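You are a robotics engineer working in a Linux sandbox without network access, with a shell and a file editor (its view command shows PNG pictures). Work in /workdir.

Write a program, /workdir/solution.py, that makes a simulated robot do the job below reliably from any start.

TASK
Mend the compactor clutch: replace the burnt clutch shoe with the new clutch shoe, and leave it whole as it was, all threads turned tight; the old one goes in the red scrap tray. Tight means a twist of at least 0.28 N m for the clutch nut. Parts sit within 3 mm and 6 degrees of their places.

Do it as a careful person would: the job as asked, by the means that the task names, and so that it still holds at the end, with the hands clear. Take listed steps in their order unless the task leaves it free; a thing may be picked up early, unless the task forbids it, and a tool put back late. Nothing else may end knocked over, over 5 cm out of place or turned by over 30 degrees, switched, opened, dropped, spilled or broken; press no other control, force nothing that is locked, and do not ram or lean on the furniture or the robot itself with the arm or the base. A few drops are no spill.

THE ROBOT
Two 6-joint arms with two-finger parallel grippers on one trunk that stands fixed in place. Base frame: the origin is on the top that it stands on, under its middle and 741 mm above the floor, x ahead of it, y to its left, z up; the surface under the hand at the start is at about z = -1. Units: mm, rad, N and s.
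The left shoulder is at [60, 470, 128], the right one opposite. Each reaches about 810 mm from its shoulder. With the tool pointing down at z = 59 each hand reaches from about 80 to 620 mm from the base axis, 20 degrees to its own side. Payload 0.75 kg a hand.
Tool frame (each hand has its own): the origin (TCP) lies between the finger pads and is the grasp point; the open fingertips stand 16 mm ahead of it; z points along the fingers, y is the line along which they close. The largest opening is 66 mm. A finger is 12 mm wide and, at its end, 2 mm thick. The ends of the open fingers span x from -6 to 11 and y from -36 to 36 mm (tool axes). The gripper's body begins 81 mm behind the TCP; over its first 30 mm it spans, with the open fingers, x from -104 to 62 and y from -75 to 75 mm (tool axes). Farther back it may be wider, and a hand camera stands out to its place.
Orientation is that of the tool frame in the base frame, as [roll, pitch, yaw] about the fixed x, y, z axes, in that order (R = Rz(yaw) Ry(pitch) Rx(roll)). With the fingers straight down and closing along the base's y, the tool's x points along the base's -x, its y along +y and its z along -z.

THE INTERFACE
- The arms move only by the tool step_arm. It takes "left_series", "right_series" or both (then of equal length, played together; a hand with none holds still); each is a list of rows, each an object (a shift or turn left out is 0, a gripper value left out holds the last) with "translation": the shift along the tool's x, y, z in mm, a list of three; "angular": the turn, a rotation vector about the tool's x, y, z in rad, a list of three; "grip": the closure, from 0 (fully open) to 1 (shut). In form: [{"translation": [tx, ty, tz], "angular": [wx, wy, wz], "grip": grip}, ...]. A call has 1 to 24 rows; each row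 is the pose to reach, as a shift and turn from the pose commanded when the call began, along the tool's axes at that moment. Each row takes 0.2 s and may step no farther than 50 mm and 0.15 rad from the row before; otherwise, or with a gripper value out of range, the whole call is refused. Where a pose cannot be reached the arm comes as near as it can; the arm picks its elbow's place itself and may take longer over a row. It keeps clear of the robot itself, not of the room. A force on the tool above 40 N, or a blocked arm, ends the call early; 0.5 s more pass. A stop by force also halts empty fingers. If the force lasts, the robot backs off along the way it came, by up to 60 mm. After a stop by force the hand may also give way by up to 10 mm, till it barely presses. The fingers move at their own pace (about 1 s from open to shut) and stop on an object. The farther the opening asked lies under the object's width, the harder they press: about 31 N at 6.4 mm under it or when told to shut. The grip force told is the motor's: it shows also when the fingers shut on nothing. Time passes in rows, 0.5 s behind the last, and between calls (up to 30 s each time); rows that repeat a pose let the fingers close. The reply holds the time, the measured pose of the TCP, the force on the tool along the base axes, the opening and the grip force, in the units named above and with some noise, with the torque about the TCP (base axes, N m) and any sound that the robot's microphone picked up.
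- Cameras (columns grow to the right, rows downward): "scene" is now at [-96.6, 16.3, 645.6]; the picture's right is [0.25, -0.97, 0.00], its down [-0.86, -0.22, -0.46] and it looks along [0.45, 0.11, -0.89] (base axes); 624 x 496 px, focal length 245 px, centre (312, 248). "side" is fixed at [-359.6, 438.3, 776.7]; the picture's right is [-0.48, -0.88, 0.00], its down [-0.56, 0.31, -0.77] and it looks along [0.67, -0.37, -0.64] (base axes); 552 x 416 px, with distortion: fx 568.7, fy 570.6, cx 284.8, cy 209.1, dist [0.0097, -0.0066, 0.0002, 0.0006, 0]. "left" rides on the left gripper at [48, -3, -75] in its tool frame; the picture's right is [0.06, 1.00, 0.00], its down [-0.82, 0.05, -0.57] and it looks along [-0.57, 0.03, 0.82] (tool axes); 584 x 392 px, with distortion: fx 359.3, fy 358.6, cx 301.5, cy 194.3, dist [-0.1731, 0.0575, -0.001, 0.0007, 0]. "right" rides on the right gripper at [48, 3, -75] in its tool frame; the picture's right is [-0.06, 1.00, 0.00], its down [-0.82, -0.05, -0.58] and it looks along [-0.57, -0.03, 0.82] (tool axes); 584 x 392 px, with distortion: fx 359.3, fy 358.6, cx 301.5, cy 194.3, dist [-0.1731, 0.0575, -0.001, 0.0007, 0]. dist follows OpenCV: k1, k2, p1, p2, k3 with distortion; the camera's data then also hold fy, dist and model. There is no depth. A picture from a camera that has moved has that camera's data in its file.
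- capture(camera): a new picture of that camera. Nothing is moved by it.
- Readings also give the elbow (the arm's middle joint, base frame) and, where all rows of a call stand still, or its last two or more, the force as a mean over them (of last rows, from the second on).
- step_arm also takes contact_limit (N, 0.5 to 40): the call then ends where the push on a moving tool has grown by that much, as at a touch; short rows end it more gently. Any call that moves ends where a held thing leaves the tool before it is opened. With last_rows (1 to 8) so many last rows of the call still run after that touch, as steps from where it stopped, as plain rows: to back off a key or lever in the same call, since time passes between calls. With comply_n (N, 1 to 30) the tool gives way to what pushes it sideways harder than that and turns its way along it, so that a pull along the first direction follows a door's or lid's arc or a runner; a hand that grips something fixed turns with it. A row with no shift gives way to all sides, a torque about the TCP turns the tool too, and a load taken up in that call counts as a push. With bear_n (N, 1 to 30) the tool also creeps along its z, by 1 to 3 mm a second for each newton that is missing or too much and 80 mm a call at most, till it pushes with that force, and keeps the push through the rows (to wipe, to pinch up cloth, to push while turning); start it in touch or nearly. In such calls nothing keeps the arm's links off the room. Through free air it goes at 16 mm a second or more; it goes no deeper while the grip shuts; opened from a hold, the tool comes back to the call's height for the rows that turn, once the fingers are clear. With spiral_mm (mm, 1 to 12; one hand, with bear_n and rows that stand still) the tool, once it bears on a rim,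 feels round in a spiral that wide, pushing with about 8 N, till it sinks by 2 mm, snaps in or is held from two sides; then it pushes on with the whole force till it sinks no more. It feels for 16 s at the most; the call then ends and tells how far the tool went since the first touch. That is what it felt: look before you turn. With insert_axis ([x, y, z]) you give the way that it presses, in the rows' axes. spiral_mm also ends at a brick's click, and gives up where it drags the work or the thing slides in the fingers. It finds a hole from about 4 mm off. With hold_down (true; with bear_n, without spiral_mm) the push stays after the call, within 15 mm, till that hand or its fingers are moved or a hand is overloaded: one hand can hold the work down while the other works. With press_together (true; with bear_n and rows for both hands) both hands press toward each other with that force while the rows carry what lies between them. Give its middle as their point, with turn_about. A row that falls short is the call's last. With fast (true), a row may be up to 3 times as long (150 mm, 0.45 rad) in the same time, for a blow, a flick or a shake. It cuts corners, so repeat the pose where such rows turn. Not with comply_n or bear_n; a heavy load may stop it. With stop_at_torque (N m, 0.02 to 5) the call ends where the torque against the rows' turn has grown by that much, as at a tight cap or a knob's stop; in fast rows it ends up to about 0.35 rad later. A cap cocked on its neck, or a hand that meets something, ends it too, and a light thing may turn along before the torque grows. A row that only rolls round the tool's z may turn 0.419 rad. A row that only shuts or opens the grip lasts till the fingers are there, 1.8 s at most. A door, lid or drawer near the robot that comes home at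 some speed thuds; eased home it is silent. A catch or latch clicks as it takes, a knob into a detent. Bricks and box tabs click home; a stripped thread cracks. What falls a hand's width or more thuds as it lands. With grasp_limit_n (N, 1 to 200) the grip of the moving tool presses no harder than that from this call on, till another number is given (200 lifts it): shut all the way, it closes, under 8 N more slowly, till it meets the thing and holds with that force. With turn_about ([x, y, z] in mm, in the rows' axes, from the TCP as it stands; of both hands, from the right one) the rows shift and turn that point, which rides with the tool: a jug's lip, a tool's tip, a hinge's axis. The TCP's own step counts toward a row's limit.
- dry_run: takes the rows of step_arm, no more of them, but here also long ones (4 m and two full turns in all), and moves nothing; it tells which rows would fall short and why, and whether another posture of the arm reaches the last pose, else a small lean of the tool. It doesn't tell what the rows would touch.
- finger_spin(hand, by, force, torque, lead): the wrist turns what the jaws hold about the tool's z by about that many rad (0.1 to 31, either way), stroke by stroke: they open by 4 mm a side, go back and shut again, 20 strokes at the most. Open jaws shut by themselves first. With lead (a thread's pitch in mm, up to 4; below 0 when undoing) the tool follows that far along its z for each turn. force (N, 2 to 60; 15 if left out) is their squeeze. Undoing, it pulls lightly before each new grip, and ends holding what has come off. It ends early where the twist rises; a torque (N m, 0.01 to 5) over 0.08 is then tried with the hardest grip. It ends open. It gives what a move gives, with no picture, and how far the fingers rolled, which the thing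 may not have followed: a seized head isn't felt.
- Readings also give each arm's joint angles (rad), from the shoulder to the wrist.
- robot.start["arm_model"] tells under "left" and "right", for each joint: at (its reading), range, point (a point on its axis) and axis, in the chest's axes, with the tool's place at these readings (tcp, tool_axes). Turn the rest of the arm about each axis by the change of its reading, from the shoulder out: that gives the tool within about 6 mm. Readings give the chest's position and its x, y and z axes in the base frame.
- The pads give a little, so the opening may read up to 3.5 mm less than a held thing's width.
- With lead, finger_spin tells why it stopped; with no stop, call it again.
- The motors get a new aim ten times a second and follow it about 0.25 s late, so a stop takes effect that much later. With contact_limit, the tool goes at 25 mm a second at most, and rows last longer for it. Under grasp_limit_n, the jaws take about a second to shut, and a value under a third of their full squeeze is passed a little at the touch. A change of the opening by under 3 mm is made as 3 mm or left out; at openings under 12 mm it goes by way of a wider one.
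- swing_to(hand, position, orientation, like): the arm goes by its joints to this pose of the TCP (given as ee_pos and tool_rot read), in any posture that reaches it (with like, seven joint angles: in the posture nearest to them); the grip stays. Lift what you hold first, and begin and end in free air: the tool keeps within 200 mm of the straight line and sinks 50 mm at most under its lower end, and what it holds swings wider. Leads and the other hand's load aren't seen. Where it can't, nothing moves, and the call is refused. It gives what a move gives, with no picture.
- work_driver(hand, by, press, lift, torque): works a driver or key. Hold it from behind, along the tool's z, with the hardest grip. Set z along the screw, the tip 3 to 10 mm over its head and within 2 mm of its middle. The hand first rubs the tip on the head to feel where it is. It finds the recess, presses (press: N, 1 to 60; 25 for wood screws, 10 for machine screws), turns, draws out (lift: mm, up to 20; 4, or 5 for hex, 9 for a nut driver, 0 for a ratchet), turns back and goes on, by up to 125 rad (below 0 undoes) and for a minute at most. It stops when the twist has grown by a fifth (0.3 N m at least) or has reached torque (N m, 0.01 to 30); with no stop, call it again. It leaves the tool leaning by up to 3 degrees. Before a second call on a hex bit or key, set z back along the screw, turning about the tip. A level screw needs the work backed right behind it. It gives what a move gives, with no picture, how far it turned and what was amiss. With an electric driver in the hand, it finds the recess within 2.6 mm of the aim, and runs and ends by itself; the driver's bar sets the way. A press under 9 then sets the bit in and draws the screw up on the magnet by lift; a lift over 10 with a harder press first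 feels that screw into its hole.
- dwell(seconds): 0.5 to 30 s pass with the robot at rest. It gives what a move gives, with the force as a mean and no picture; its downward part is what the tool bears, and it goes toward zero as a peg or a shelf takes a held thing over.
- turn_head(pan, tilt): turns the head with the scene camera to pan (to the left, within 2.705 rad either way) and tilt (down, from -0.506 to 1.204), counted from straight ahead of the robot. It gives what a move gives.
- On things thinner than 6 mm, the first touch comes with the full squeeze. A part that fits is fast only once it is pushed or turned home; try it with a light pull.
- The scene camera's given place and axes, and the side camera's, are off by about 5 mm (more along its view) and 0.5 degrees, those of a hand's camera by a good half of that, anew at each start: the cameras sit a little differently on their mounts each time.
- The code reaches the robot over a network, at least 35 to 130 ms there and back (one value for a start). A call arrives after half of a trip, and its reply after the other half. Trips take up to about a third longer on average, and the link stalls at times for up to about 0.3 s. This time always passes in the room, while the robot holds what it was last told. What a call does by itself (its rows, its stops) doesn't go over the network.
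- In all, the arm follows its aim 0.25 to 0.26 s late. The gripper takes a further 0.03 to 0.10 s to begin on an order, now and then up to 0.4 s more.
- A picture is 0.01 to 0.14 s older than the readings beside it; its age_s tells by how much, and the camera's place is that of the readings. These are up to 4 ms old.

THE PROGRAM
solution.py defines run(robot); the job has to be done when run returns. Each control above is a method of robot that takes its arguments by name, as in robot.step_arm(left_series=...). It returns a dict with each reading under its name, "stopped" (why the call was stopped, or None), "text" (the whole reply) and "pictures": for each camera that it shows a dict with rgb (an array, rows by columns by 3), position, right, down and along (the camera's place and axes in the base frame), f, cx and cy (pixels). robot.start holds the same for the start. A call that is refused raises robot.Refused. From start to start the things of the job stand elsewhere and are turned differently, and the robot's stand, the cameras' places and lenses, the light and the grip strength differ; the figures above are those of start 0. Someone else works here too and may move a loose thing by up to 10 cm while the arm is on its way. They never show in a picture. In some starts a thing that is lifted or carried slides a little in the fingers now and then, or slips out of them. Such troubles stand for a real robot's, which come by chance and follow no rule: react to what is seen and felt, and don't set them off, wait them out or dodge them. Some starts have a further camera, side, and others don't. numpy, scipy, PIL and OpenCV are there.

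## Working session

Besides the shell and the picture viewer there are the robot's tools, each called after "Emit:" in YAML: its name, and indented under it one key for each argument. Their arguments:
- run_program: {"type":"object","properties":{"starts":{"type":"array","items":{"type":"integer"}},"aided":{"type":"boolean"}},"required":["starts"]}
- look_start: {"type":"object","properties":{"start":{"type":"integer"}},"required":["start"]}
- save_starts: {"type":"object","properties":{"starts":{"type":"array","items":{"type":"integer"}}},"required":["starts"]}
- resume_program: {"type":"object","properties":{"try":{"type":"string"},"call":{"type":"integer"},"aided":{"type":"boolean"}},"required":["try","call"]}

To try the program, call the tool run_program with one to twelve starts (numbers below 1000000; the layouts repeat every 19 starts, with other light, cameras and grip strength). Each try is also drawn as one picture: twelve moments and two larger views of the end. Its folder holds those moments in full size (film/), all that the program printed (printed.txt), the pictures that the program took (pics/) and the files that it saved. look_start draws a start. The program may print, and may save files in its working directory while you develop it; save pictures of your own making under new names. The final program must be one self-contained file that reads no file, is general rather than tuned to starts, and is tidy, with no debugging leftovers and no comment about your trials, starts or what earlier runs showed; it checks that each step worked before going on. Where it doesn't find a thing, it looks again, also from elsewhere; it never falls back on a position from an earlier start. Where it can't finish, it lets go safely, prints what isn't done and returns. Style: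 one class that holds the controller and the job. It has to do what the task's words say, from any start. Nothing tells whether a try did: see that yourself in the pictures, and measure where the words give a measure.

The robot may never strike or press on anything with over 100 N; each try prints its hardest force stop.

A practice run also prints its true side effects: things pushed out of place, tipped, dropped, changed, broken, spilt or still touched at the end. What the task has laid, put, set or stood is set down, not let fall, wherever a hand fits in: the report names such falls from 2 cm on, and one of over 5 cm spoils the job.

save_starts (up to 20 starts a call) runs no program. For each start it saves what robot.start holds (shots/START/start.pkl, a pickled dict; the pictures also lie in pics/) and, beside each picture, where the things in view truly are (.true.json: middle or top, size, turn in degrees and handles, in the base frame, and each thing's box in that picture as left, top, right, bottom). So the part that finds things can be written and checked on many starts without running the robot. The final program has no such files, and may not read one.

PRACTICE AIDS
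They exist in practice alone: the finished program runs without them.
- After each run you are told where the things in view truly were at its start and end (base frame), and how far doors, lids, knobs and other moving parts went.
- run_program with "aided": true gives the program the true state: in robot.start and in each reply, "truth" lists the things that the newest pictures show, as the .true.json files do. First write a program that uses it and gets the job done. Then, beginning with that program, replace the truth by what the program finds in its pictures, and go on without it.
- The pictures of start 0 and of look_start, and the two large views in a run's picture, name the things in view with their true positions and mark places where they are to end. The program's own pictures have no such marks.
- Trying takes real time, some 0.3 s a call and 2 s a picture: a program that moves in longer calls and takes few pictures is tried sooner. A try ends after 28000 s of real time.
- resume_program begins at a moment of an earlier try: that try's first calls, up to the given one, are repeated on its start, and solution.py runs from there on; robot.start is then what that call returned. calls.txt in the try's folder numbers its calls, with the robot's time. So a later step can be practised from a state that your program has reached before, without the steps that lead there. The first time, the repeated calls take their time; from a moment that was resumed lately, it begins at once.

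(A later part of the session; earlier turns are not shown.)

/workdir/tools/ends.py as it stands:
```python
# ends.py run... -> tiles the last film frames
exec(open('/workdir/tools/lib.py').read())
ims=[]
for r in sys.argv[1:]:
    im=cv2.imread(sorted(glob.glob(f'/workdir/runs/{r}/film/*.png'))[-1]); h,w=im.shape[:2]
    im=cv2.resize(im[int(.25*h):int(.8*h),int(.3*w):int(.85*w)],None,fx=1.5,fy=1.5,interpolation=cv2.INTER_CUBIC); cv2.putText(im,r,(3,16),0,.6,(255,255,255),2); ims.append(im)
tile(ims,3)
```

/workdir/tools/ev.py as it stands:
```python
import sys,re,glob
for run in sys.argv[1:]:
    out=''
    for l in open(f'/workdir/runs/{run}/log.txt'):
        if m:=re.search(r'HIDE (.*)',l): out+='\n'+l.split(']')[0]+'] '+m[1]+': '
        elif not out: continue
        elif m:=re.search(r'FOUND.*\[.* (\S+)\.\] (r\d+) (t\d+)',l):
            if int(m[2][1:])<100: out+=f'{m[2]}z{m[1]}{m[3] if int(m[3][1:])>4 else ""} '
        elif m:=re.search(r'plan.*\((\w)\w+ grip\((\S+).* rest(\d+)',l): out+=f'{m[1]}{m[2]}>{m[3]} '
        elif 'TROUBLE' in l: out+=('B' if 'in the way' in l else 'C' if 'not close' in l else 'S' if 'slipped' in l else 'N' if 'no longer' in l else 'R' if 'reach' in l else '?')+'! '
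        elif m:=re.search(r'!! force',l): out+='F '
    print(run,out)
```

```bash
cd /workdir && ls && ls runs | tail -8 && python3 tools/ev.py 059_start7 059_start3 059_start16 2>&1 | tail -80
```

```text
build.sh
dev
old
pics
runs
shots
solution.py
src
start0
tools
view
057_start3
057_start7
058_start16
058_start3
058_start7
059_start16
059_start3
059_start7
059_start7 
[109] nut r 87 az 210 effort 1.7: S! S! 
[171] nut r 89 az 135 effort inf: 
[175] nut r 91 az 342 effort inf: 
[181] nut r 88 az 268 effort inf: 
[185] nut r 86 az 98 effort inf: 
[191] nut r 84 az 257 effort inf: 
[195] nut r 81 az 93 effort inf: r0z113 rw39.8>0 
[232] washer r 76 az 105 effort 93.3: r0z98 rw58>0 
[271] sheave r 84 az 295 effort 22.5: 
[275] sheave r 97 az 266 effort 12.8: rw22>34 
[341] sheave r 90 az 118 effort 56.9: 
059_start3 
[107] nut r 85 az 211 effort 2.1: r88z11t91 rw20.5>30 F 
[182] nut r 87 az 122 effort 3.1: r93z13t90 rw20.5>43 B! r93z12t91 rw20.5>30 
[284] nut r 77 az 346 effort 106.9: 
[289] nut r 82 az 294 effort 36.9: 
[294] nut r 92 az 243 effort 62.9: 
[299] nut r 80 az 134 effort 5.0: 
[342] nut r 86 az 147 effort 7.5: r88z11t95 rw20.5>30 F B! r89z10t90 rw20.5>18 F B! r91z12t91 rw20.5>30 B! r88z9t91 rw20.5>18 B! r91z12t91 lw9.6>34 r0z113 rw39.8>0 
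[575] washer r 81 az 288 effort 18.4: r84z21t91 rw39.8>43 r0z98 rw58>0 S! r0z97 rw58>0 
[703] sheave r 95 az 195 effort 0.9: rw22>34 
[774] sheave r 88 az 241 effort 86.0: 
[778] sheave r 94 az 288 effort 22.4: 
059_start16 
[113] nut r 82 az 301 effort inf: 
[118] nut r 84 az 359 effort 74.9: 
[122] nut r 91 az 59 effort 0.9: r93z11t90 lw20.5>18 
[194] nut r 75 az 285 effort inf: 
[198] nut r 83 az 317 effort inf: 
[203] nut r 82 az 97 effort 112.4: 
[207] nut r 85 az 102 effort inf: r0z113 lw39.8>0 
[242] washer r 89 az 62 effort 0.8: r92z21t91 lw39.8>18 r0z97 lw58>0 
[343] sheave r 83 az 304 effort inf: 
[348] sheave r 94 az 85 effort 0.7: r99z32t90 lw22>34 
[413] sheave r 91 az 17 effort 56.9: 
```

```bash
cd /workdir && cat build.sh && ls old src dev && diff -r old/src_v055 src
```

```text
#!/bin/bash
# ./build.sh -> clean solution ; ./build.sh dev/x.py -> dev build
cd /workdir
if [ -n "$1" ]; then cat src/[a-y]_*.py dev/dev.py "$@" > solution.py; else cat src/[a-z]_*.py > solution.py; fi
python3 -m py_compile solution.py && rm -rf __pycache__
dev:
dev.py
eaves.py
eaves2.py
flip.py
flip2.py
flipc.py
full.py
juggle.py
tip.py
touch.py
twist.py
twist2.py
twist3.py
twist4.py
twist5.py
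twist6.py
x1.py
x2.py
x3.py
x4.py
x5.py
x6.py
xl.py
y1.py
y2.py
y3.py
y4.py

old:
dev_v0.py
src_v0
src_v028
src_v031
src_v032
src_v037
src_v038
src_v045
src_v047
src_v052
src_v053
src_v055
src_v056
src_v057

src:
a_head.py
b_geom.py
c_models.py
d_ctrl.py
e_look.py
f_hand.py
g_job.py
z_run.py
diff -r old/src_v055/a_head.py src/a_head.py
53a54
> EAVES = 85.0                                                  # nearer the shaft, a low hand is under the clutch
diff -r old/src_v055/b_geom.py src/b_geom.py
212,213c212,213
< def difference(view, first):
<     """A view that holds 1 where the picture has changed since the first, and 0 elsewhere."""
---
> def difference(view, first, places):
>     """A view that holds 1 where the picture has changed since the first and about the places, and 0 elsewhere."""
215c215,218
<     return varied(view, smooth=np.float32(np.abs(change - np.median(change, axis=(0, 1))).max(-1) > 0.15))
---
>     changed = np.float32(np.abs(change - np.median(change, axis=(0, 1))).max(-1) > 0.15)
>     for place in places:
>         cv2.circle(changed, project(view, apply(inverse(view.camera), place)).astype(int).tolist(), 16, 1, -1)
>     return varied(view, smooth=changed)
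301a305,311
> 
> 
> def intrusion(points, solids):
>     """How deep the points reach into the cylinders."""
>     x, y, radius, bottom, top = np.reshape(solids, (-1, 5)).T[..., None]
>     inside = radius - np.hypot(points[:, 0] - x, points[:, 1] - y)
>     return np.min([inside, top - points[:, 2], points[:, 2] - bottom], axis=0).max()
diff -r old/src_v055/c_models.py src/c_models.py
82a83,88
> def edge_holds(radius, thickness, depth, width):
>     """The edge hold, and one across the part's width for where there is no room at its faces."""
>     across = new_hold(UP * thickness / 2, width, 6, np.pi / 2, tipping=0.6, slack=1.2)
>     return [edge_hold(radius, thickness, depth), varied(across, frame=across.frame @ upright((0, 0, 0), np.pi / 2))]
> 
> 
110c116
<     holds = [new_hold(UP * 4.8, 19.1, 6, pad=0.0), edge_hold(5, 9.6, 4)]
---
>     holds = [new_hold(UP * 4.8, 19.1, 6, pad=0.0)] + edge_holds(5, 9.6, 4, 20.5)
115c121
<     holds = [new_hold(UP * 4, 39.8, 7, side, slack=1.5) for side in (0, np.pi)] + [edge_hold(10, 8, 8)]
---
>     holds = [new_hold(UP * 4, 39.8, 7, side, slack=1.5) for side in (0, np.pi)] + edge_holds(10, 8, 8, 39.8)
119c125
<     holds = [new_hold(UP * 20, 58, 7), edge_hold(21, 22, 10)]
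---
>     holds = [new_hold(UP * 20, 58, 7)] + edge_holds(21, 22, 10, 58)
224c230
<     up, steepest = (T[2, :3], 0.8) if tilt_of(T) > ASKEW else (UP, 0.5)
---
>     up, steepest = (T[2, :3], 0.8) if tilt_of(T) > ASKEW else (UP, 0.7)
228c234
<         sides = (1, -1) if part.is_shoe or hold.frame[0, 3] else (1,)
---
>         sides = (1,) if np.allclose(hold.frame[:2, 2:], 0) and not part.is_shoe else (1, -1)
diff -r old/src_v055/d_ctrl.py src/d_ctrl.py
31a32
>         self.yellow_spots = []                      # where the new shoe may lie in the first overview
302a304,311
>     def in_the_open(self, T):
>         """The tool's pose itself, or where it comes out sideways if it is under the clutch."""
>         if self.clutch is not None:
>             x, y, z = apply(T, UP * FINGERTIP) - self.clutch[:3, 3]
>             if z < HUB_TOP and np.hypot(x, y) < EAVES:
>                 return pose((heading(np.arctan2(y, x)) + 0.3 * UP) * (EAVES - np.hypot(x, y))) @ T
>         return T
> 
304c313
<         """Go to a true pose on the lowest way that is clear of everything."""
---
>         """Go to a true pose, clear of everything."""
305a315,324
>         start = self.tool(arm)
>         first, last = self.in_the_open(start), self.in_the_open(goal)
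>         if first is not start:
>             self.move(arm, first, 4)
>         self.cross(arm, last, wary)
>         if last is not goal:
>             self.move(arm, goal, wary=True)
> 
>     def cross(self, arm, goal, wary):
>         """Go to a true pose on the lowest way that leads over everything."""
diff -r old/src_v055/e_look.py src/e_look.py
150,151c150,151
<         guesses = self.spot_new_shoe(view)
<         self.fresh.pose = upright(guesses[0]) if guesses else None
---
>         self.first_overview, self.yellow_spots = view, self.spot_new_shoe(view)
>         self.fresh.pose = upright(self.yellow_spots[0]) if self.yellow_spots else None
156,159d155
<         for guess in guesses:                       # these places are always to count as changed
<             pixel = project(view, apply(inverse(view.camera), guess))
<             cv2.circle(view.smooth, pixel.astype(int).tolist(), 16, (0, 0, 0), -1)
<         self.first_overview = view
173c169
<         cells = peaks(share_around(changed, 0, part.radius + 4), int(9 + part.radius / CELL), 0.15, 8)
---
>         cells = peaks(share_around(changed, 0, part.radius + 4), int(9 + part.radius / CELL), 0.15, 16)
328,329c324,325
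<         afar = np.r_[last[:2], self.table + part.height] + grid(320, 140)
<         for places, regions in (([last], []), ([], []), (about, []), ([], afar), ([], [])):
---
>         near, *afar = nearest(np.r_[last[:2], self.table + part.height] + grid(320, 140))
>         for places, regions in (([last], [near]), ([], []), (about, []), ([], afar), ([], [])):
331c327
<             change = difference(self.overview(), self.first_overview)
---
>             change = difference(self.overview(), self.first_overview, self.yellow_spots if part is self.fresh else [])
336c332
<             for centre in nearest(regions):
---
>             for centre in regions:
diff -r old/src_v055/f_hand.py src/f_hand.py
28c28,33
<         hand = apply(low, hand_points(grip.hold.opening))
---
>         points, outside = hand_points(grip.hold.opening), self.in_the_open(low)
>         if outside is not low:
>             bulk = np.vstack([points, points * [1, 0.55, 1]])
>             strain += sum(excess(intrusion(apply(T, bulk), solids) + 5) for T in (low, place @ grip.clear))
>             strain += self.strain(arm, raised(outside, 60))
>         hand = apply(outside, points)
```

```bash
cd /workdir && cp -r src old/src_v058 && ./build.sh && wc -l solution.py && awk 'length>120' solution.py | wc -l && grep -n "open(\|truth\|imwrite\|pickle" solution.py; python3 -m pyflakes solution.py 2>&1 | head
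```

```text
1931 solution.py
0
1054:    def in_the_open(self, T):
1066:        first, last = self.in_the_open(start), self.in_the_open(goal)
1520:        points, outside = hand_points(grip.hold.opening), self.in_the_open(low)
python3.13: No module named pyflakes
```

Emit:
run_program:
  starts: [160,161,162,163,164,165,166,167,168,169,170,171]

```text
start 160: the program ran to its end; ended at 1307 s after 731 calls; force stops 0; side effects: none; picture: runs/060_start160/film.png
truly, at the start (base frame, mm): clutch shoe middle [52.0, -192.0, 5.0], turned 58.0 degrees; clutch drum middle [274.0, -63.0, 74.0], turned -104.0 degrees; belt sheave middle [274.0, -63.0, 92.0], turned -104.0 degrees; cup washer middle [274.0, -63.0, 108.0], turned -104.0 degrees; clutch nut middle [274.0, -63.0, 117.0], turned -104.0 degrees; red scrap tray top [426.0, 207.0, -1.0], turned -100.0 degrees; leaflet middle [527.0, -230.0, 128.0], turned -107.0 degrees; spanner middle [320.0, -307.0, 14.0], turned -104.0 degrees; scrap tray middle [426.0, 207.0, 13.0], turned -100.0 degrees
truly, at the end (base frame, mm): clutch shoe middle [236.0, -54.0, 51.0], turned 166.0 degrees; clutch drum middle [274.0, -63.0, 74.0], turned -101.0 degrees; belt sheave middle [274.0, -64.0, 92.0], turned -103.0 degrees; cup washer middle [274.0, -63.0, 108.0], turned -116.0 degrees; clutch nut middle [274.0, -63.0, 117.0], turned 112.0 degrees; burnt clutch shoe middle [431.0, 208.0, 9.0], turned -100.0 degrees; red scrap tray top [426.0, 207.0, -1.0], turned -100.0 degrees; spanner middle [320.0, -307.0, 14.0], turned -104.0 degrees; leaflet middle [527.0, -230.0, 128.0], turned -107.0 degrees; scrap tray middle [426.0, 207.0, 13.0], turned -100.0 degrees

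start 161: the program ran to its end; ended at 1360 s after 725 calls; force stops 0; side effects: none; picture: runs/060_start161/film.png
truly, at the start (base frame, mm): clutch shoe middle [256.0, -199.0, 0.0], turned 50.0 degrees; clutch drum middle [242.0, -60.0, 69.0], turned -89.0 degrees; belt sheave middle [242.0, -60.0, 87.0], turned -89.0 degrees; cup washer middle [242.0, -60.0, 103.0], turned -89.0 degrees; clutch nut middle [242.0, -60.0, 114.0], turned -22.0 degrees; red scrap tray top [316.0, 241.0, -6.0], turned -85.0 degrees; spanner middle [351.0, -283.0, 9.0], turned -89.0 degrees; scrap tray middle [316.0, 241.0, 8.0], turned -85.0 degrees; leaflet middle [557.0, -75.0, 123.0], turned -86.0 degrees
truly, at the end (base frame, mm): clutch shoe middle [203.0, -61.0, 46.0], turned -179.0 degrees; clutch drum middle [242.0, -60.0, 69.0], turned -91.0 degrees; belt sheave middle [242.0, -60.0, 87.0], turned -84.0 degrees; cup washer middle [242.0, -60.0, 103.0], turned -101.0 degrees; clutch nut middle [242.0, -60.0, 112.0], turned -65.0 degrees; burnt clutch shoe middle [309.0, 235.0, 4.0], turned -84.0 degrees; red scrap tray top [316.0, 241.0, -6.0], turned -85.0 degrees; spanner middle [351.0, -283.0, 9.0], turned -89.0 degrees; scrap tray middle [316.0, 241.0, 8.0], turned -85.0 degrees

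start 162: the program ran to its end; ended at 1372 s after 785 calls; force stops 0; side effects: none; picture: runs/060_start162/film.png
truly, at the start (base frame, mm): clutch shoe middle [197.0, -382.0, 9.0], turned 133.0 degrees; clutch drum middle [270.0, -142.0, 78.0], turned -103.0 degrees; belt sheave middle [270.0, -142.0, 96.0], turned -103.0 degrees; cup washer middle [270.0, -142.0, 112.0], turned -103.0 degrees; clutch nut middle [270.0, -142.0, 121.0], turned -103.0 degrees; red scrap tray top [414.0, 133.0, 3.0], turned -99.0 degrees; spanner middle [323.0, -385.0, 18.0], turned -102.0 degrees; leaflet middle [576.0, -155.0, 131.0], turned -105.0 degrees; scrap tray middle [414.0, 133.0, 16.0], turned -99.0 degrees
truly, at the end (base frame, mm): clutch shoe middle [232.0, -134.0, 55.0], turned 167.0 degrees; clutch drum middle [270.0, -142.0, 78.0], turned -105.0 degrees; belt sheave middle [270.0, -142.0, 96.0], turned -105.0 degrees; cup washer middle [270.0, -142.0, 112.0], turned -115.0 degrees; clutch nut middle [270.0, -142.0, 121.0], turned 101.0 degrees; burnt clutch shoe middle [420.0, 132.0, 13.0], turned -100.0 degrees; red scrap tray top [415.0, 132.0, 3.0], turned -99.0 degrees; spanner middle [323.0, -385.0, 18.0], turned -102.0 degrees; scrap tray middle [415.0, 132.0, 16.0], turned -99.0 degrees; leaflet middle [576.0, -155.0, 131.0], turned -105.0 degrees

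start 163: the program ran to its end; ended at 1253 s after 708 calls; force stops 0; side effects: none; picture: runs/060_start163/film.png
truly, at the start (base frame, mm): clutch shoe middle [354.0, -232.0, 0.0], turned 166.0 degrees; clutch drum middle [310.0, -66.0, 69.0], turned -89.0 degrees; belt sheave middle [310.0, -66.0, 87.0], turned -89.0 degrees; cup washer middle [310.0, -66.0, 103.0], turned -89.0 degrees; clutch nut middle [310.0, -66.0, 115.0], turned -139.0 degrees; red scrap tray top [382.0, 236.0, -6.0], turned -85.0 degrees; scrap tray middle [382.0, 236.0, 8.0], turned -85.0 degrees; spanner middle [420.0, -288.0, 9.0], turned -88.0 degrees; leaflet middle [606.0, 15.0, 123.0], turned -88.0 degrees
truly, at the end (base frame, mm): clutch shoe middle [271.0, -66.0, 46.0], turned -178.0 degrees; clutch drum middle [310.0, -65.0, 69.0], turned -92.0 degrees; belt sheave middle [310.0, -65.0, 87.0], turned -89.0 degrees; cup washer middle [310.0, -65.0, 103.0], turned -102.0 degrees; clutch nut middle [310.0, -66.0, 112.0], turned 163.0 degrees; burnt clutch shoe middle [386.0, 236.0, 4.0], turned -84.0 degrees; red scrap tray top [382.0, 236.0, -6.0], turned -85.0 degrees; spanner middle [420.0, -288.0, 9.0], turned -88.0 degrees; scrap tray middle [382.0, 236.0, 8.0], turned -85.0 degrees

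start 164: the program ran to its end; ended at 1349 s after 742 calls; force stops 0; side effects: none; picture: runs/060_start164/film.png
truly, at the start (base frame, mm): clutch shoe middle [134.0, -227.0, 4.0], turned 48.0 degrees; clutch drum middle [267.0, -47.0, 73.0], turned -105.0 degrees; belt sheave middle [267.0, -47.0, 91.0], turned -105.0 degrees; cup washer middle [267.0, -47.0, 107.0], turned -105.0 degrees; clutch nut middle [267.0, -47.0, 116.0], turned -105.0 degrees; red scrap tray top [420.0, 222.0, -2.0], turned -101.0 degrees; leaflet middle [488.0, -207.0, 127.0], turned -100.0 degrees; spanner middle [311.0, -292.0, 13.0], turned -104.0 degrees; scrap tray middle [420.0, 222.0, 11.0], turned -101.0 degrees
truly, at the end (base frame, mm): clutch shoe middle [229.0, -37.0, 50.0], turned 165.0 degrees; clutch drum middle [267.0, -47.0, 73.0], turned -109.0 degrees; belt sheave middle [267.0, -47.0, 91.0], turned -107.0 degrees; cup washer middle [266.0, -47.0, 107.0], turned -117.0 degrees; clutch nut middle [267.0, -47.0, 116.0], turned 54.0 degrees; burnt clutch shoe middle [425.0, 227.0, 8.0], turned -100.0 degrees; red scrap tray top [421.0, 222.0, -2.0], turned -101.0 degrees; spanner middle [311.0, -292.0, 13.0], turned -104.0 degrees; leaflet middle [488.0, -207.0, 127.0], turned -100.0 degrees; scrap tray middle [421.0, 222.0, 11.0], turned -101.0 degrees

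start 165: the program ran to its end; ended at 1412 s after 741 calls; force stops 0; side effects: none; picture: runs/060_start165/film.png
truly, at the start (base frame, mm): clutch shoe middle [98.0, -293.0, 3.0], turned -113.0 degrees; clutch drum middle [309.0, -154.0, 72.0], turned -92.0 degrees; belt sheave middle [309.0, -154.0, 90.0], turned -92.0 degrees; cup washer middle [309.0, -154.0, 106.0], turned -92.0 degrees; clutch nut middle [309.0, -154.0, 115.0], turned -92.0 degrees; red scrap tray top [398.0, 144.0, -3.0], turned -88.0 degrees; spanner middle [408.0, -382.0, 12.0], turned -91.0 degrees; leaflet middle [598.0, -102.0, 126.0], turned -89.0 degrees; scrap tray middle [398.0, 144.0, 11.0], turned -88.0 degrees
truly, at the end (base frame, mm): clutch shoe middle [271.0, -152.0, 49.0], turned 178.0 degrees; clutch drum middle [310.0, -153.0, 72.0], turned -95.0 degrees; belt sheave middle [310.0, -153.0, 90.0], turned -94.0 degrees; cup washer middle [310.0, -154.0, 106.0], turned -105.0 degrees; clutch nut middle [309.0, -154.0, 115.0], turned 99.0 degrees; burnt clutch shoe middle [407.0, 147.0, 7.0], turned -86.0 degrees; red scrap tray top [399.0, 143.0, -3.0], turned -88.0 degrees; spanner middle [408.0, -382.0, 12.0], turned -91.0 degrees; scrap tray middle [399.0, 143.0, 11.0], turned -88.0 degrees

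start 166: the program ran to its end; ended at 1362 s after 775 calls; force stops 0; side effects: none; picture: runs/060_start166/film.png
truly, at the start (base frame, mm): clutch shoe middle [95.0, 37.0, 4.0], turned -110.0 degrees; clutch drum middle [252.0, 99.0, 73.0], turned -75.0 degrees; belt sheave middle [252.0, 99.0, 91.0], turned -75.0 degrees; cup washer middle [252.0, 99.0, 107.0], turned -75.0 degrees; clutch nut middle [252.0, 99.0, 116.0], turned -75.0 degrees; red scrap tray top [254.0, 410.0, -2.0], turned -71.0 degrees; scrap tray middle [254.0, 410.0, 11.0], turned -71.0 degrees; leaflet middle [533.0, 162.0, 127.0], turned -76.0 degrees
truly, at the end (base frame, mm): clutch shoe middle [215.0, 89.0, 50.0], turned -165.0 degrees; clutch drum middle [252.0, 99.0, 73.0], turned -77.0 degrees; belt sheave middle [252.0, 99.0, 91.0], turned -79.0 degrees; cup washer middle [252.0, 100.0, 107.0], turned -89.0 degrees; clutch nut middle [252.0, 99.0, 116.0], turned 170.0 degrees; burnt clutch shoe middle [258.0, 414.0, 8.0], turned -69.0 degrees; red scrap tray top [254.0, 409.0, -2.0], turned -71.0 degrees; scrap tray middle [254.0, 409.0, 11.0], turned -71.0 degrees; leaflet middle [533.0, 162.0, 127.0], turned -76.0 degrees

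start 167: the program ran to its end; ended at 1743 s after 940 calls; force stops 0; side effects: none; picture: runs/060_start167/film.png
truly, at the start (base frame, mm): clutch shoe middle [342.0, 54.0, 9.0], turned 109.0 degrees; clutch drum middle [337.0, -71.0, 78.0], turned -76.0 degrees; belt sheave middle [337.0, -71.0, 96.0], turned -76.0 degrees; cup washer middle [337.0, -71.0, 112.0], turned -76.0 degrees; clutch nut middle [337.0, -71.0, 124.0], turned -112.0 degrees; red scrap tray top [342.0, 240.0, 3.0], turned -72.0 degrees; scrap tray middle [342.0, 240.0, 17.0], turned -72.0 degrees; spanner middle [494.0, -263.0, 18.0], turned -76.0 degrees; leaflet middle [630.0, -18.0, 132.0], turned -68.0 degrees
truly, at the end (base frame, mm): clutch shoe middle [300.0, -80.0, 55.0], turned -166.0 degrees; clutch shoe middle [348.0, -34.0, 55.0], turned 74.0 degrees; shoe cover middle [337.0, -71.0, 74.0], turned -77.0 degrees; clutch drum middle [337.0, -70.0, 78.0], turned -80.0 degrees; belt sheave middle [337.0, -70.0, 96.0], turned -46.0 degrees; cup washer middle [337.0, -70.0, 112.0], turned -81.0 degrees; clutch nut middle [337.0, -71.0, 121.0], turned -80.0 degrees; burnt clutch shoe middle [342.0, 247.0, 13.0], turned -70.0 degrees; red scrap tray top [342.0, 240.0, 3.0], turned -72.0 degrees; scrap tray middle [342.0, 240.0, 17.0], turned -72.0 degrees; spanner middle [494.0, -263.0, 18.0], turned -76.0 degrees

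start 168: the program ran to its end; ended at 1286 s after 715 calls; force stops 0; side effects: none; picture: runs/060_start168/film.png
truly, at the start (base frame, mm): clutch shoe middle [282.0, -289.0, 8.0], turned 174.0 degrees; clutch drum middle [309.0, 18.0, 77.0], turned -77.0 degrees; belt sheave middle [309.0, 18.0, 95.0], turned -77.0 degrees; cup washer middle [309.0, 18.0, 111.0], turned -77.0 degrees; clutch nut middle [309.0, 18.0, 122.0], turned 73.0 degrees; red scrap tray top [321.0, 328.0, 2.0], turned -73.0 degrees; spanner middle [461.0, -179.0, 17.0], turned -77.0 degrees; scrap tray middle [321.0, 328.0, 15.0], turned -73.0 degrees; leaflet middle [617.0, -7.0, 130.0], turned -86.0 degrees
truly, at the end (base frame, mm): clutch shoe middle [271.0, 9.0, 54.0], turned -168.0 degrees; clutch drum middle [309.0, 18.0, 77.0], turned 131.0 degrees; belt sheave middle [309.0, 18.0, 95.0], turned -80.0 degrees; cup washer middle [309.0, 17.0, 111.0], turned -91.0 degrees; clutch nut middle [309.0, 18.0, 120.0], turned 50.0 degrees; burnt clutch shoe middle [325.0, 329.0, 12.0], turned -75.0 degrees; red scrap tray top [322.0, 328.0, 2.0], turned -73.0 degrees; scrap tray middle [322.0, 328.0, 15.0], turned -73.0 degrees; spanner middle [461.0, -179.0, 17.0], turned -77.0 degrees

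start 169: the program ran to its end; ended at 1283 s after 716 calls; force stops 0; side effects: none; picture: runs/060_start169/film.png
truly, at the start (base frame, mm): clutch shoe middle [8.0, -205.0, 1.0], turned -81.0 degrees; clutch drum middle [230.0, -187.0, 70.0], turned -103.0 degrees; belt sheave middle [230.0, -187.0, 88.0], turned -103.0 degrees; cup washer middle [230.0, -187.0, 104.0], turned -103.0 degrees; clutch nut middle [230.0, -187.0, 114.0], turned 157.0 degrees; red scrap tray top [377.0, 86.0, -5.0], turned -99.0 degrees; leaflet middle [467.0, -362.0, 123.0], turned -109.0 degrees; spanner middle [279.0, -431.0, 10.0], turned -103.0 degrees
truly, at the end (base frame, mm): clutch shoe middle [192.0, -178.0, 47.0], turned 166.0 degrees; shoe cover middle [230.0, -187.0, 66.0], turned -103.0 degrees; clutch drum middle [230.0, -187.0, 70.0], turned -106.0 degrees; belt sheave middle [230.0, -187.0, 88.0], turned -105.0 degrees; cup washer middle [230.0, -188.0, 104.0], turned -113.0 degrees; clutch nut middle [230.0, -187.0, 113.0], turned 47.0 degrees; burnt clutch shoe middle [386.0, 81.0, 5.0], turned -100.0 degrees; red scrap tray top [378.0, 85.0, -5.0], turned -99.0 degrees; spanner middle [279.0, -431.0, 10.0], turned -103.0 degrees; leaflet middle [467.0, -362.0, 123.0], turned -109.0 degrees

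start 170: the program ran to its end; ended at 1350 s after 737 calls; force stops 0; side effects: none; picture: runs/060_start170/film.png
truly, at the start (base frame, mm): clutch shoe middle [94.0, -22.0, 5.0], turned 29.0 degrees; clutch drum middle [252.0, 72.0, 74.0], turned -78.0 degrees; belt sheave middle [252.0, 72.0, 92.0], turned -78.0 degrees; cup washer middle [252.0, 72.0, 108.0], turned -78.0 degrees; clutch nut middle [252.0, 72.0, 120.0], turned -136.0 degrees; red scrap tray top [268.0, 382.0, -1.0], turned -74.0 degrees; scrap tray middle [268.0, 382.0, 12.0], turned -74.0 degrees; leaflet middle [529.0, 213.0, 127.0], turned -81.0 degrees
truly, at the end (base frame, mm): clutch shoe middle [214.0, 63.0, 51.0], turned -168.0 degrees; clutch drum middle [252.0, 72.0, 74.0], turned -80.0 degrees; belt sheave middle [252.0, 72.0, 92.0], turned -81.0 degrees; cup washer middle [251.0, 71.0, 108.0], turned -93.0 degrees; clutch nut middle [252.0, 72.0, 117.0], turned 163.0 degrees; burnt clutch shoe middle [265.0, 381.0, 9.0], turned -74.0 degrees; red scrap tray top [268.0, 382.0, -1.0], turned -74.0 degrees; scrap tray middle [268.0, 382.0, 12.0], turned -74.0 degrees; leaflet middle [529.0, 213.0, 127.0], turned -81.0 degrees; spanner middle [401.0, -127.0, 14.0], turned -78.0 degrees

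start 171: the program ran to its end; ended at 1247 s after 713 calls; force stops 0; side effects: none; picture: runs/060_start171/film.png
truly, at the start (base frame, mm): clutch shoe middle [263.0, -234.0, 9.0], turned 38.0 degrees; clutch drum middle [315.0, 45.0, 78.0], turned -76.0 degrees; belt sheave middle [315.0, 45.0, 96.0], turned -76.0 degrees; cup washer middle [315.0, 45.0, 112.0], turned -76.0 degrees; clutch nut middle [315.0, 45.0, 122.0], turned 52.0 degrees; red scrap tray top [319.0, 356.0, 3.0], turned -72.0 degrees; spanner middle [473.0, -147.0, 18.0], turned -75.0 degrees; scrap tray middle [319.0, 356.0, 17.0], turned -72.0 degrees; leaflet middle [620.0, 23.0, 132.0], turned -70.0 degrees
truly, at the end (base frame, mm): clutch shoe middle [278.0, 35.0, 55.0], turned -166.0 degrees; clutch drum middle [315.0, 45.0, 78.0], turned -78.0 degrees; belt sheave middle [316.0, 45.0, 96.0], turned -52.0 degrees; cup washer middle [316.0, 46.0, 112.0], turned -93.0 degrees; clutch nut middle [315.0, 45.0, 121.0], turned -8.0 degrees; burnt clutch shoe middle [326.0, 358.0, 13.0], turned -69.0 degrees; red scrap tray top [319.0, 355.0, 3.0], turned -72.0 degrees; scrap tray middle [319.0, 355.0, 17.0], turned -72.0 degrees; spanner middle [473.0, -147.0, 18.0], turned -75.0 degrees
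```

```bash
cd /workdir && for s in $(seq 160 171); do echo "$s: pics $(ls runs/060_start$s/pics/*.png | wc -l) printed: $(cat runs/060_start$s/printed.txt | wc -c)"; done; python3 tools/ends.py $(for s in $(seq 160 171); do echo 060_start$s; done)
```

```text
160: pics 112 printed: 0
161: pics 108 printed: 0
162: pics 115 printed: 0
163: pics 104 printed: 0
164: pics 108 printed: 0
165: pics 114 printed: 0
166: pics 112 printed: 0
167: pics 147 printed: 0
168: pics 105 printed: 0
169: pics 104 printed: 0
170: pics 107 printed: 0
171: pics 104 printed: 0
```

View /workdir/view/a.png

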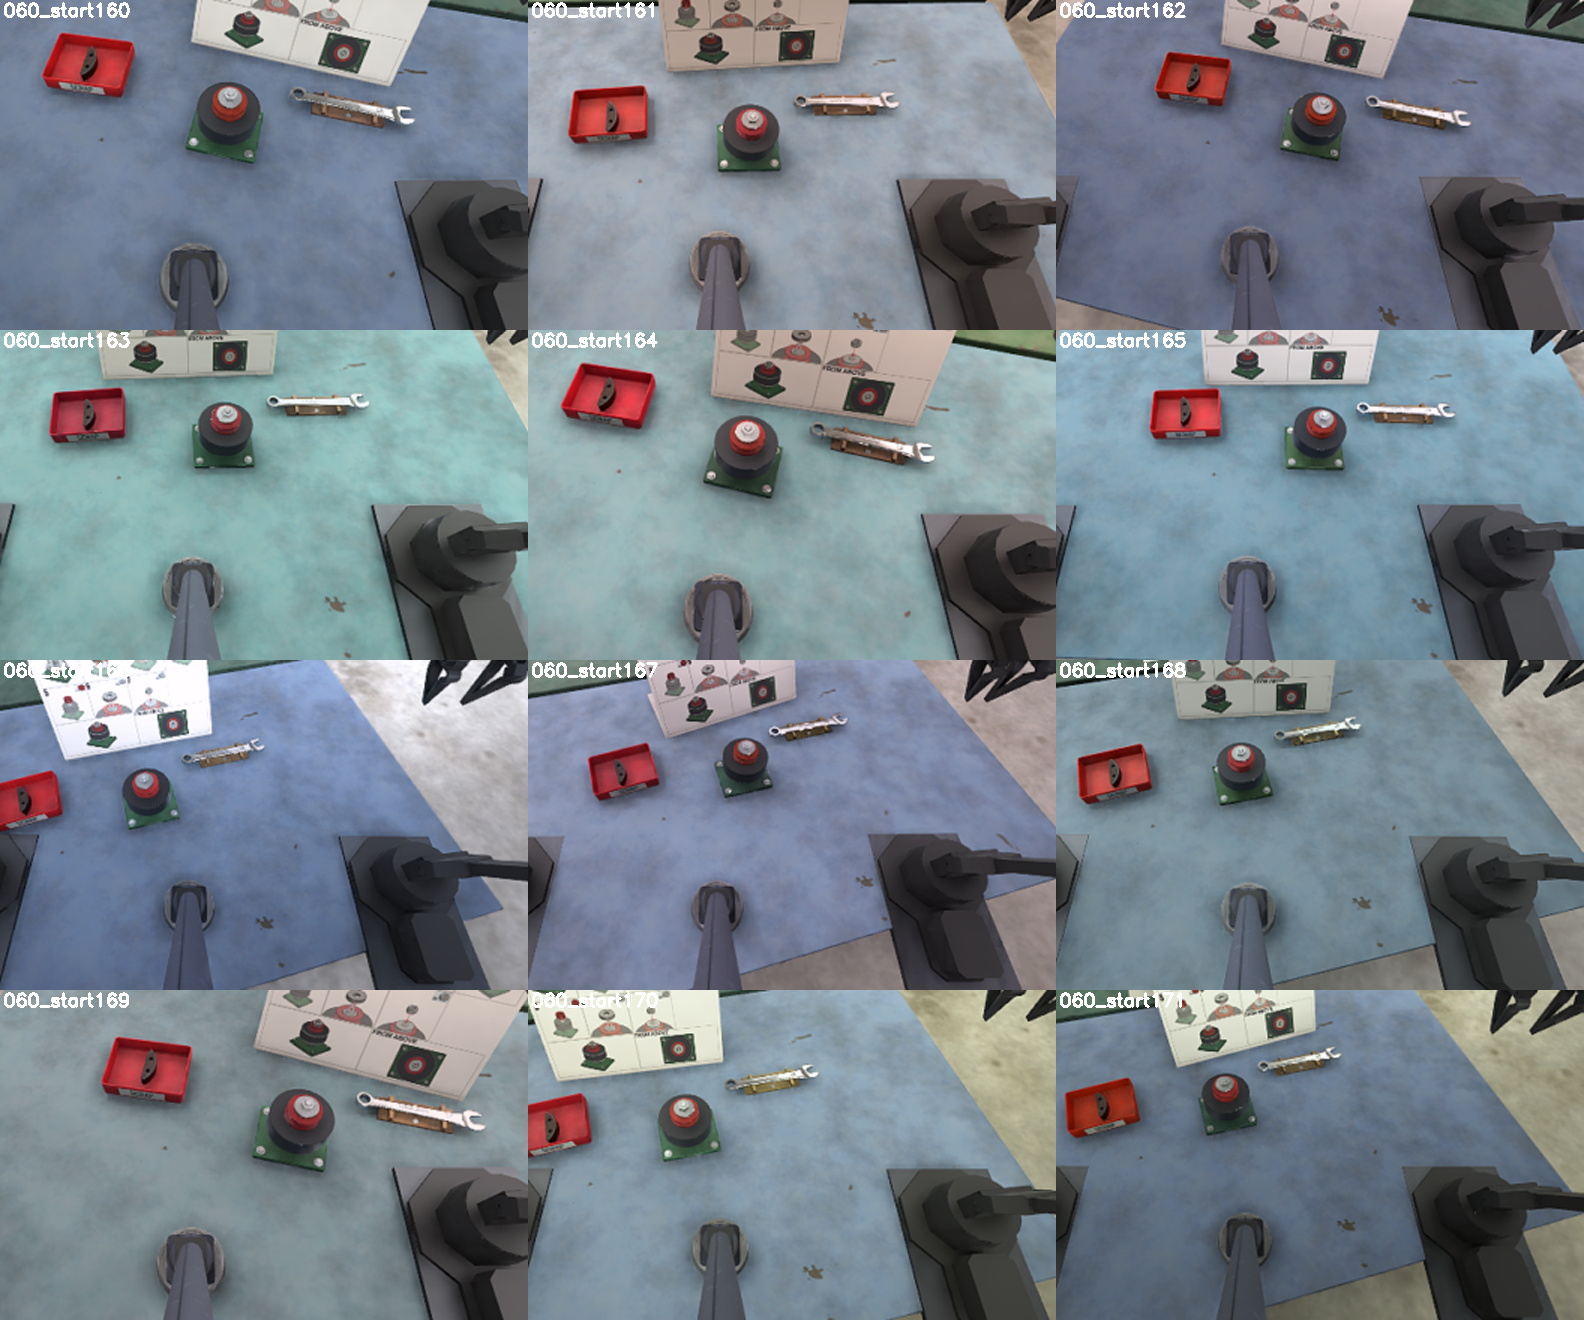

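```bash
cd /workdir; for s in $(seq 160 171); do echo "$s: $(ls runs/060_start$s/pics/*.png | sed 's/.*_//; s/.png//' | cut -c1 | tr -d '\n')"; done; head -20 runs/060_start167/calls.txt; ls runs/060_start167; grep -c . runs/060_start167/calls.txt; grep -i "left the\|stopp" runs/060_start1*/calls.txt | head
```

```text
160: lrsssrrrrrrlllllllsrrrrrrrrrrrrsrrrrsrrrrsrrrrsrrrrsrllslrsrrrrrrrrrrrrrrsrrrrrrrrrrrrrrrrrrrrrrrrrrrrrrrrrrrrrr
161: lrsssrrrrrrlllllllsrrrrrrrrrrsrrrrsrrrrsrrrrsrrrrsrllsrrllslrsrrrrrrrrrrrrrrrrrrrrrrrrrrrrrrrrrrrrrrrrrrrrrr
162: lrsssrrrrrrllllrsrsrrrrrrrrrrrrsrrrrsrrrrsrrrrsrrrrsrsrrrllslrsrrsrrrrrrrrrrrrrrrrrrrrrrrrrrrrrrrrrrrrrrrrrrrrrrrrr
163: lrsssrrrrrrllllllsrrrrrrrrrrsrrrrsrrrrsrrrrsrrrrsrsrrrllslrsrrrrrrrrrrrrrrrrrrrrrrrrrrrrrrrrrrrrrrrrrrrr
164: lrsssrrrrrrlllllllsrrrrrrrrrrrrsrrrrsrrrrsrrrrsrrrrsrllslrsrrrrrrrrrrrrrrrrrrrrrrrrsrrrrrrrrrrrrrrrrrrrrrrrr
165: lrsssrrrrrrllllrsrrrrrrrrrrrrsrrrrsrrrrsrrrrsrrrrsrsrrrllsrrrrllslrsrrrrrrrrrrrrrrrrrrrrrrrrrrrrrrrrrrrrrrrrrrrrrr
166: lrsssllllllrrrrrrsllllllllllllsllllsllllsllllsllllslllsllsrrslllllllllllllllllllllllllllllllllllllllllllllllllll
167: lrsssrrrrrrllllrsrrrrrrrrrsrrsrrsrrrrsrrsrrsrrsrrsrrrrsrrrrsrrrrsrsrrrllsllsllslllrrrrrrrrrrrrrrrrrrsrrsrrrrrsrrrrrrsrrrrrrrrrrrrrrrrrrrrrrrrrrrrrr
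168: lrsssllllllrrrrrrrsllllllllllsllllsllllsllllsllllslllslrsrrrrrlllllllllllllllllllllllllllllllllllllllllll
169: lrsssrrrrrrllllrsrrrrrrrrrrrsrrrrsrrrrsrrrrsrrrrsrsrrrllslrsrrrrrrrrrrrrrrrrrrrrrrrrrrrrrrrrrrrrrrrrrrrr
170: lrsssllllllrrrrrrrsllllllllllsllllsllllsllllsllllslllsllsllsrrrrrrlllllllllllllllllllllllllllllllllllllllll
171: lrsssllllllrrrrrrrslllllllllllsllllsllllsllllsllllslllsllsrrrrrlllllllllllllllllllllllllllllllllllllllll
1 4.5 s step_arm
2 8.6 s step_arm
3 9.9 s turn_head
4 10.1 s capture
5 14.2 s step_arm
6 14.4 s capture
7 17.4 s step_arm
8 17.5 s capture
9 20.3 s step_arm
10 20.5 s capture
11 23.6 s step_arm
12 23.8 s capture
13 29.3 s step_arm
14 31.6 s step_arm
15 31.7 s capture
16 34.7 s step_arm
17 34.9 s capture
18 39.7 s step_arm
19 44.5 s step_arm
20 44.7 s capture
calls.txt
film
film.png
pics
printed.txt
solution.py
940
```

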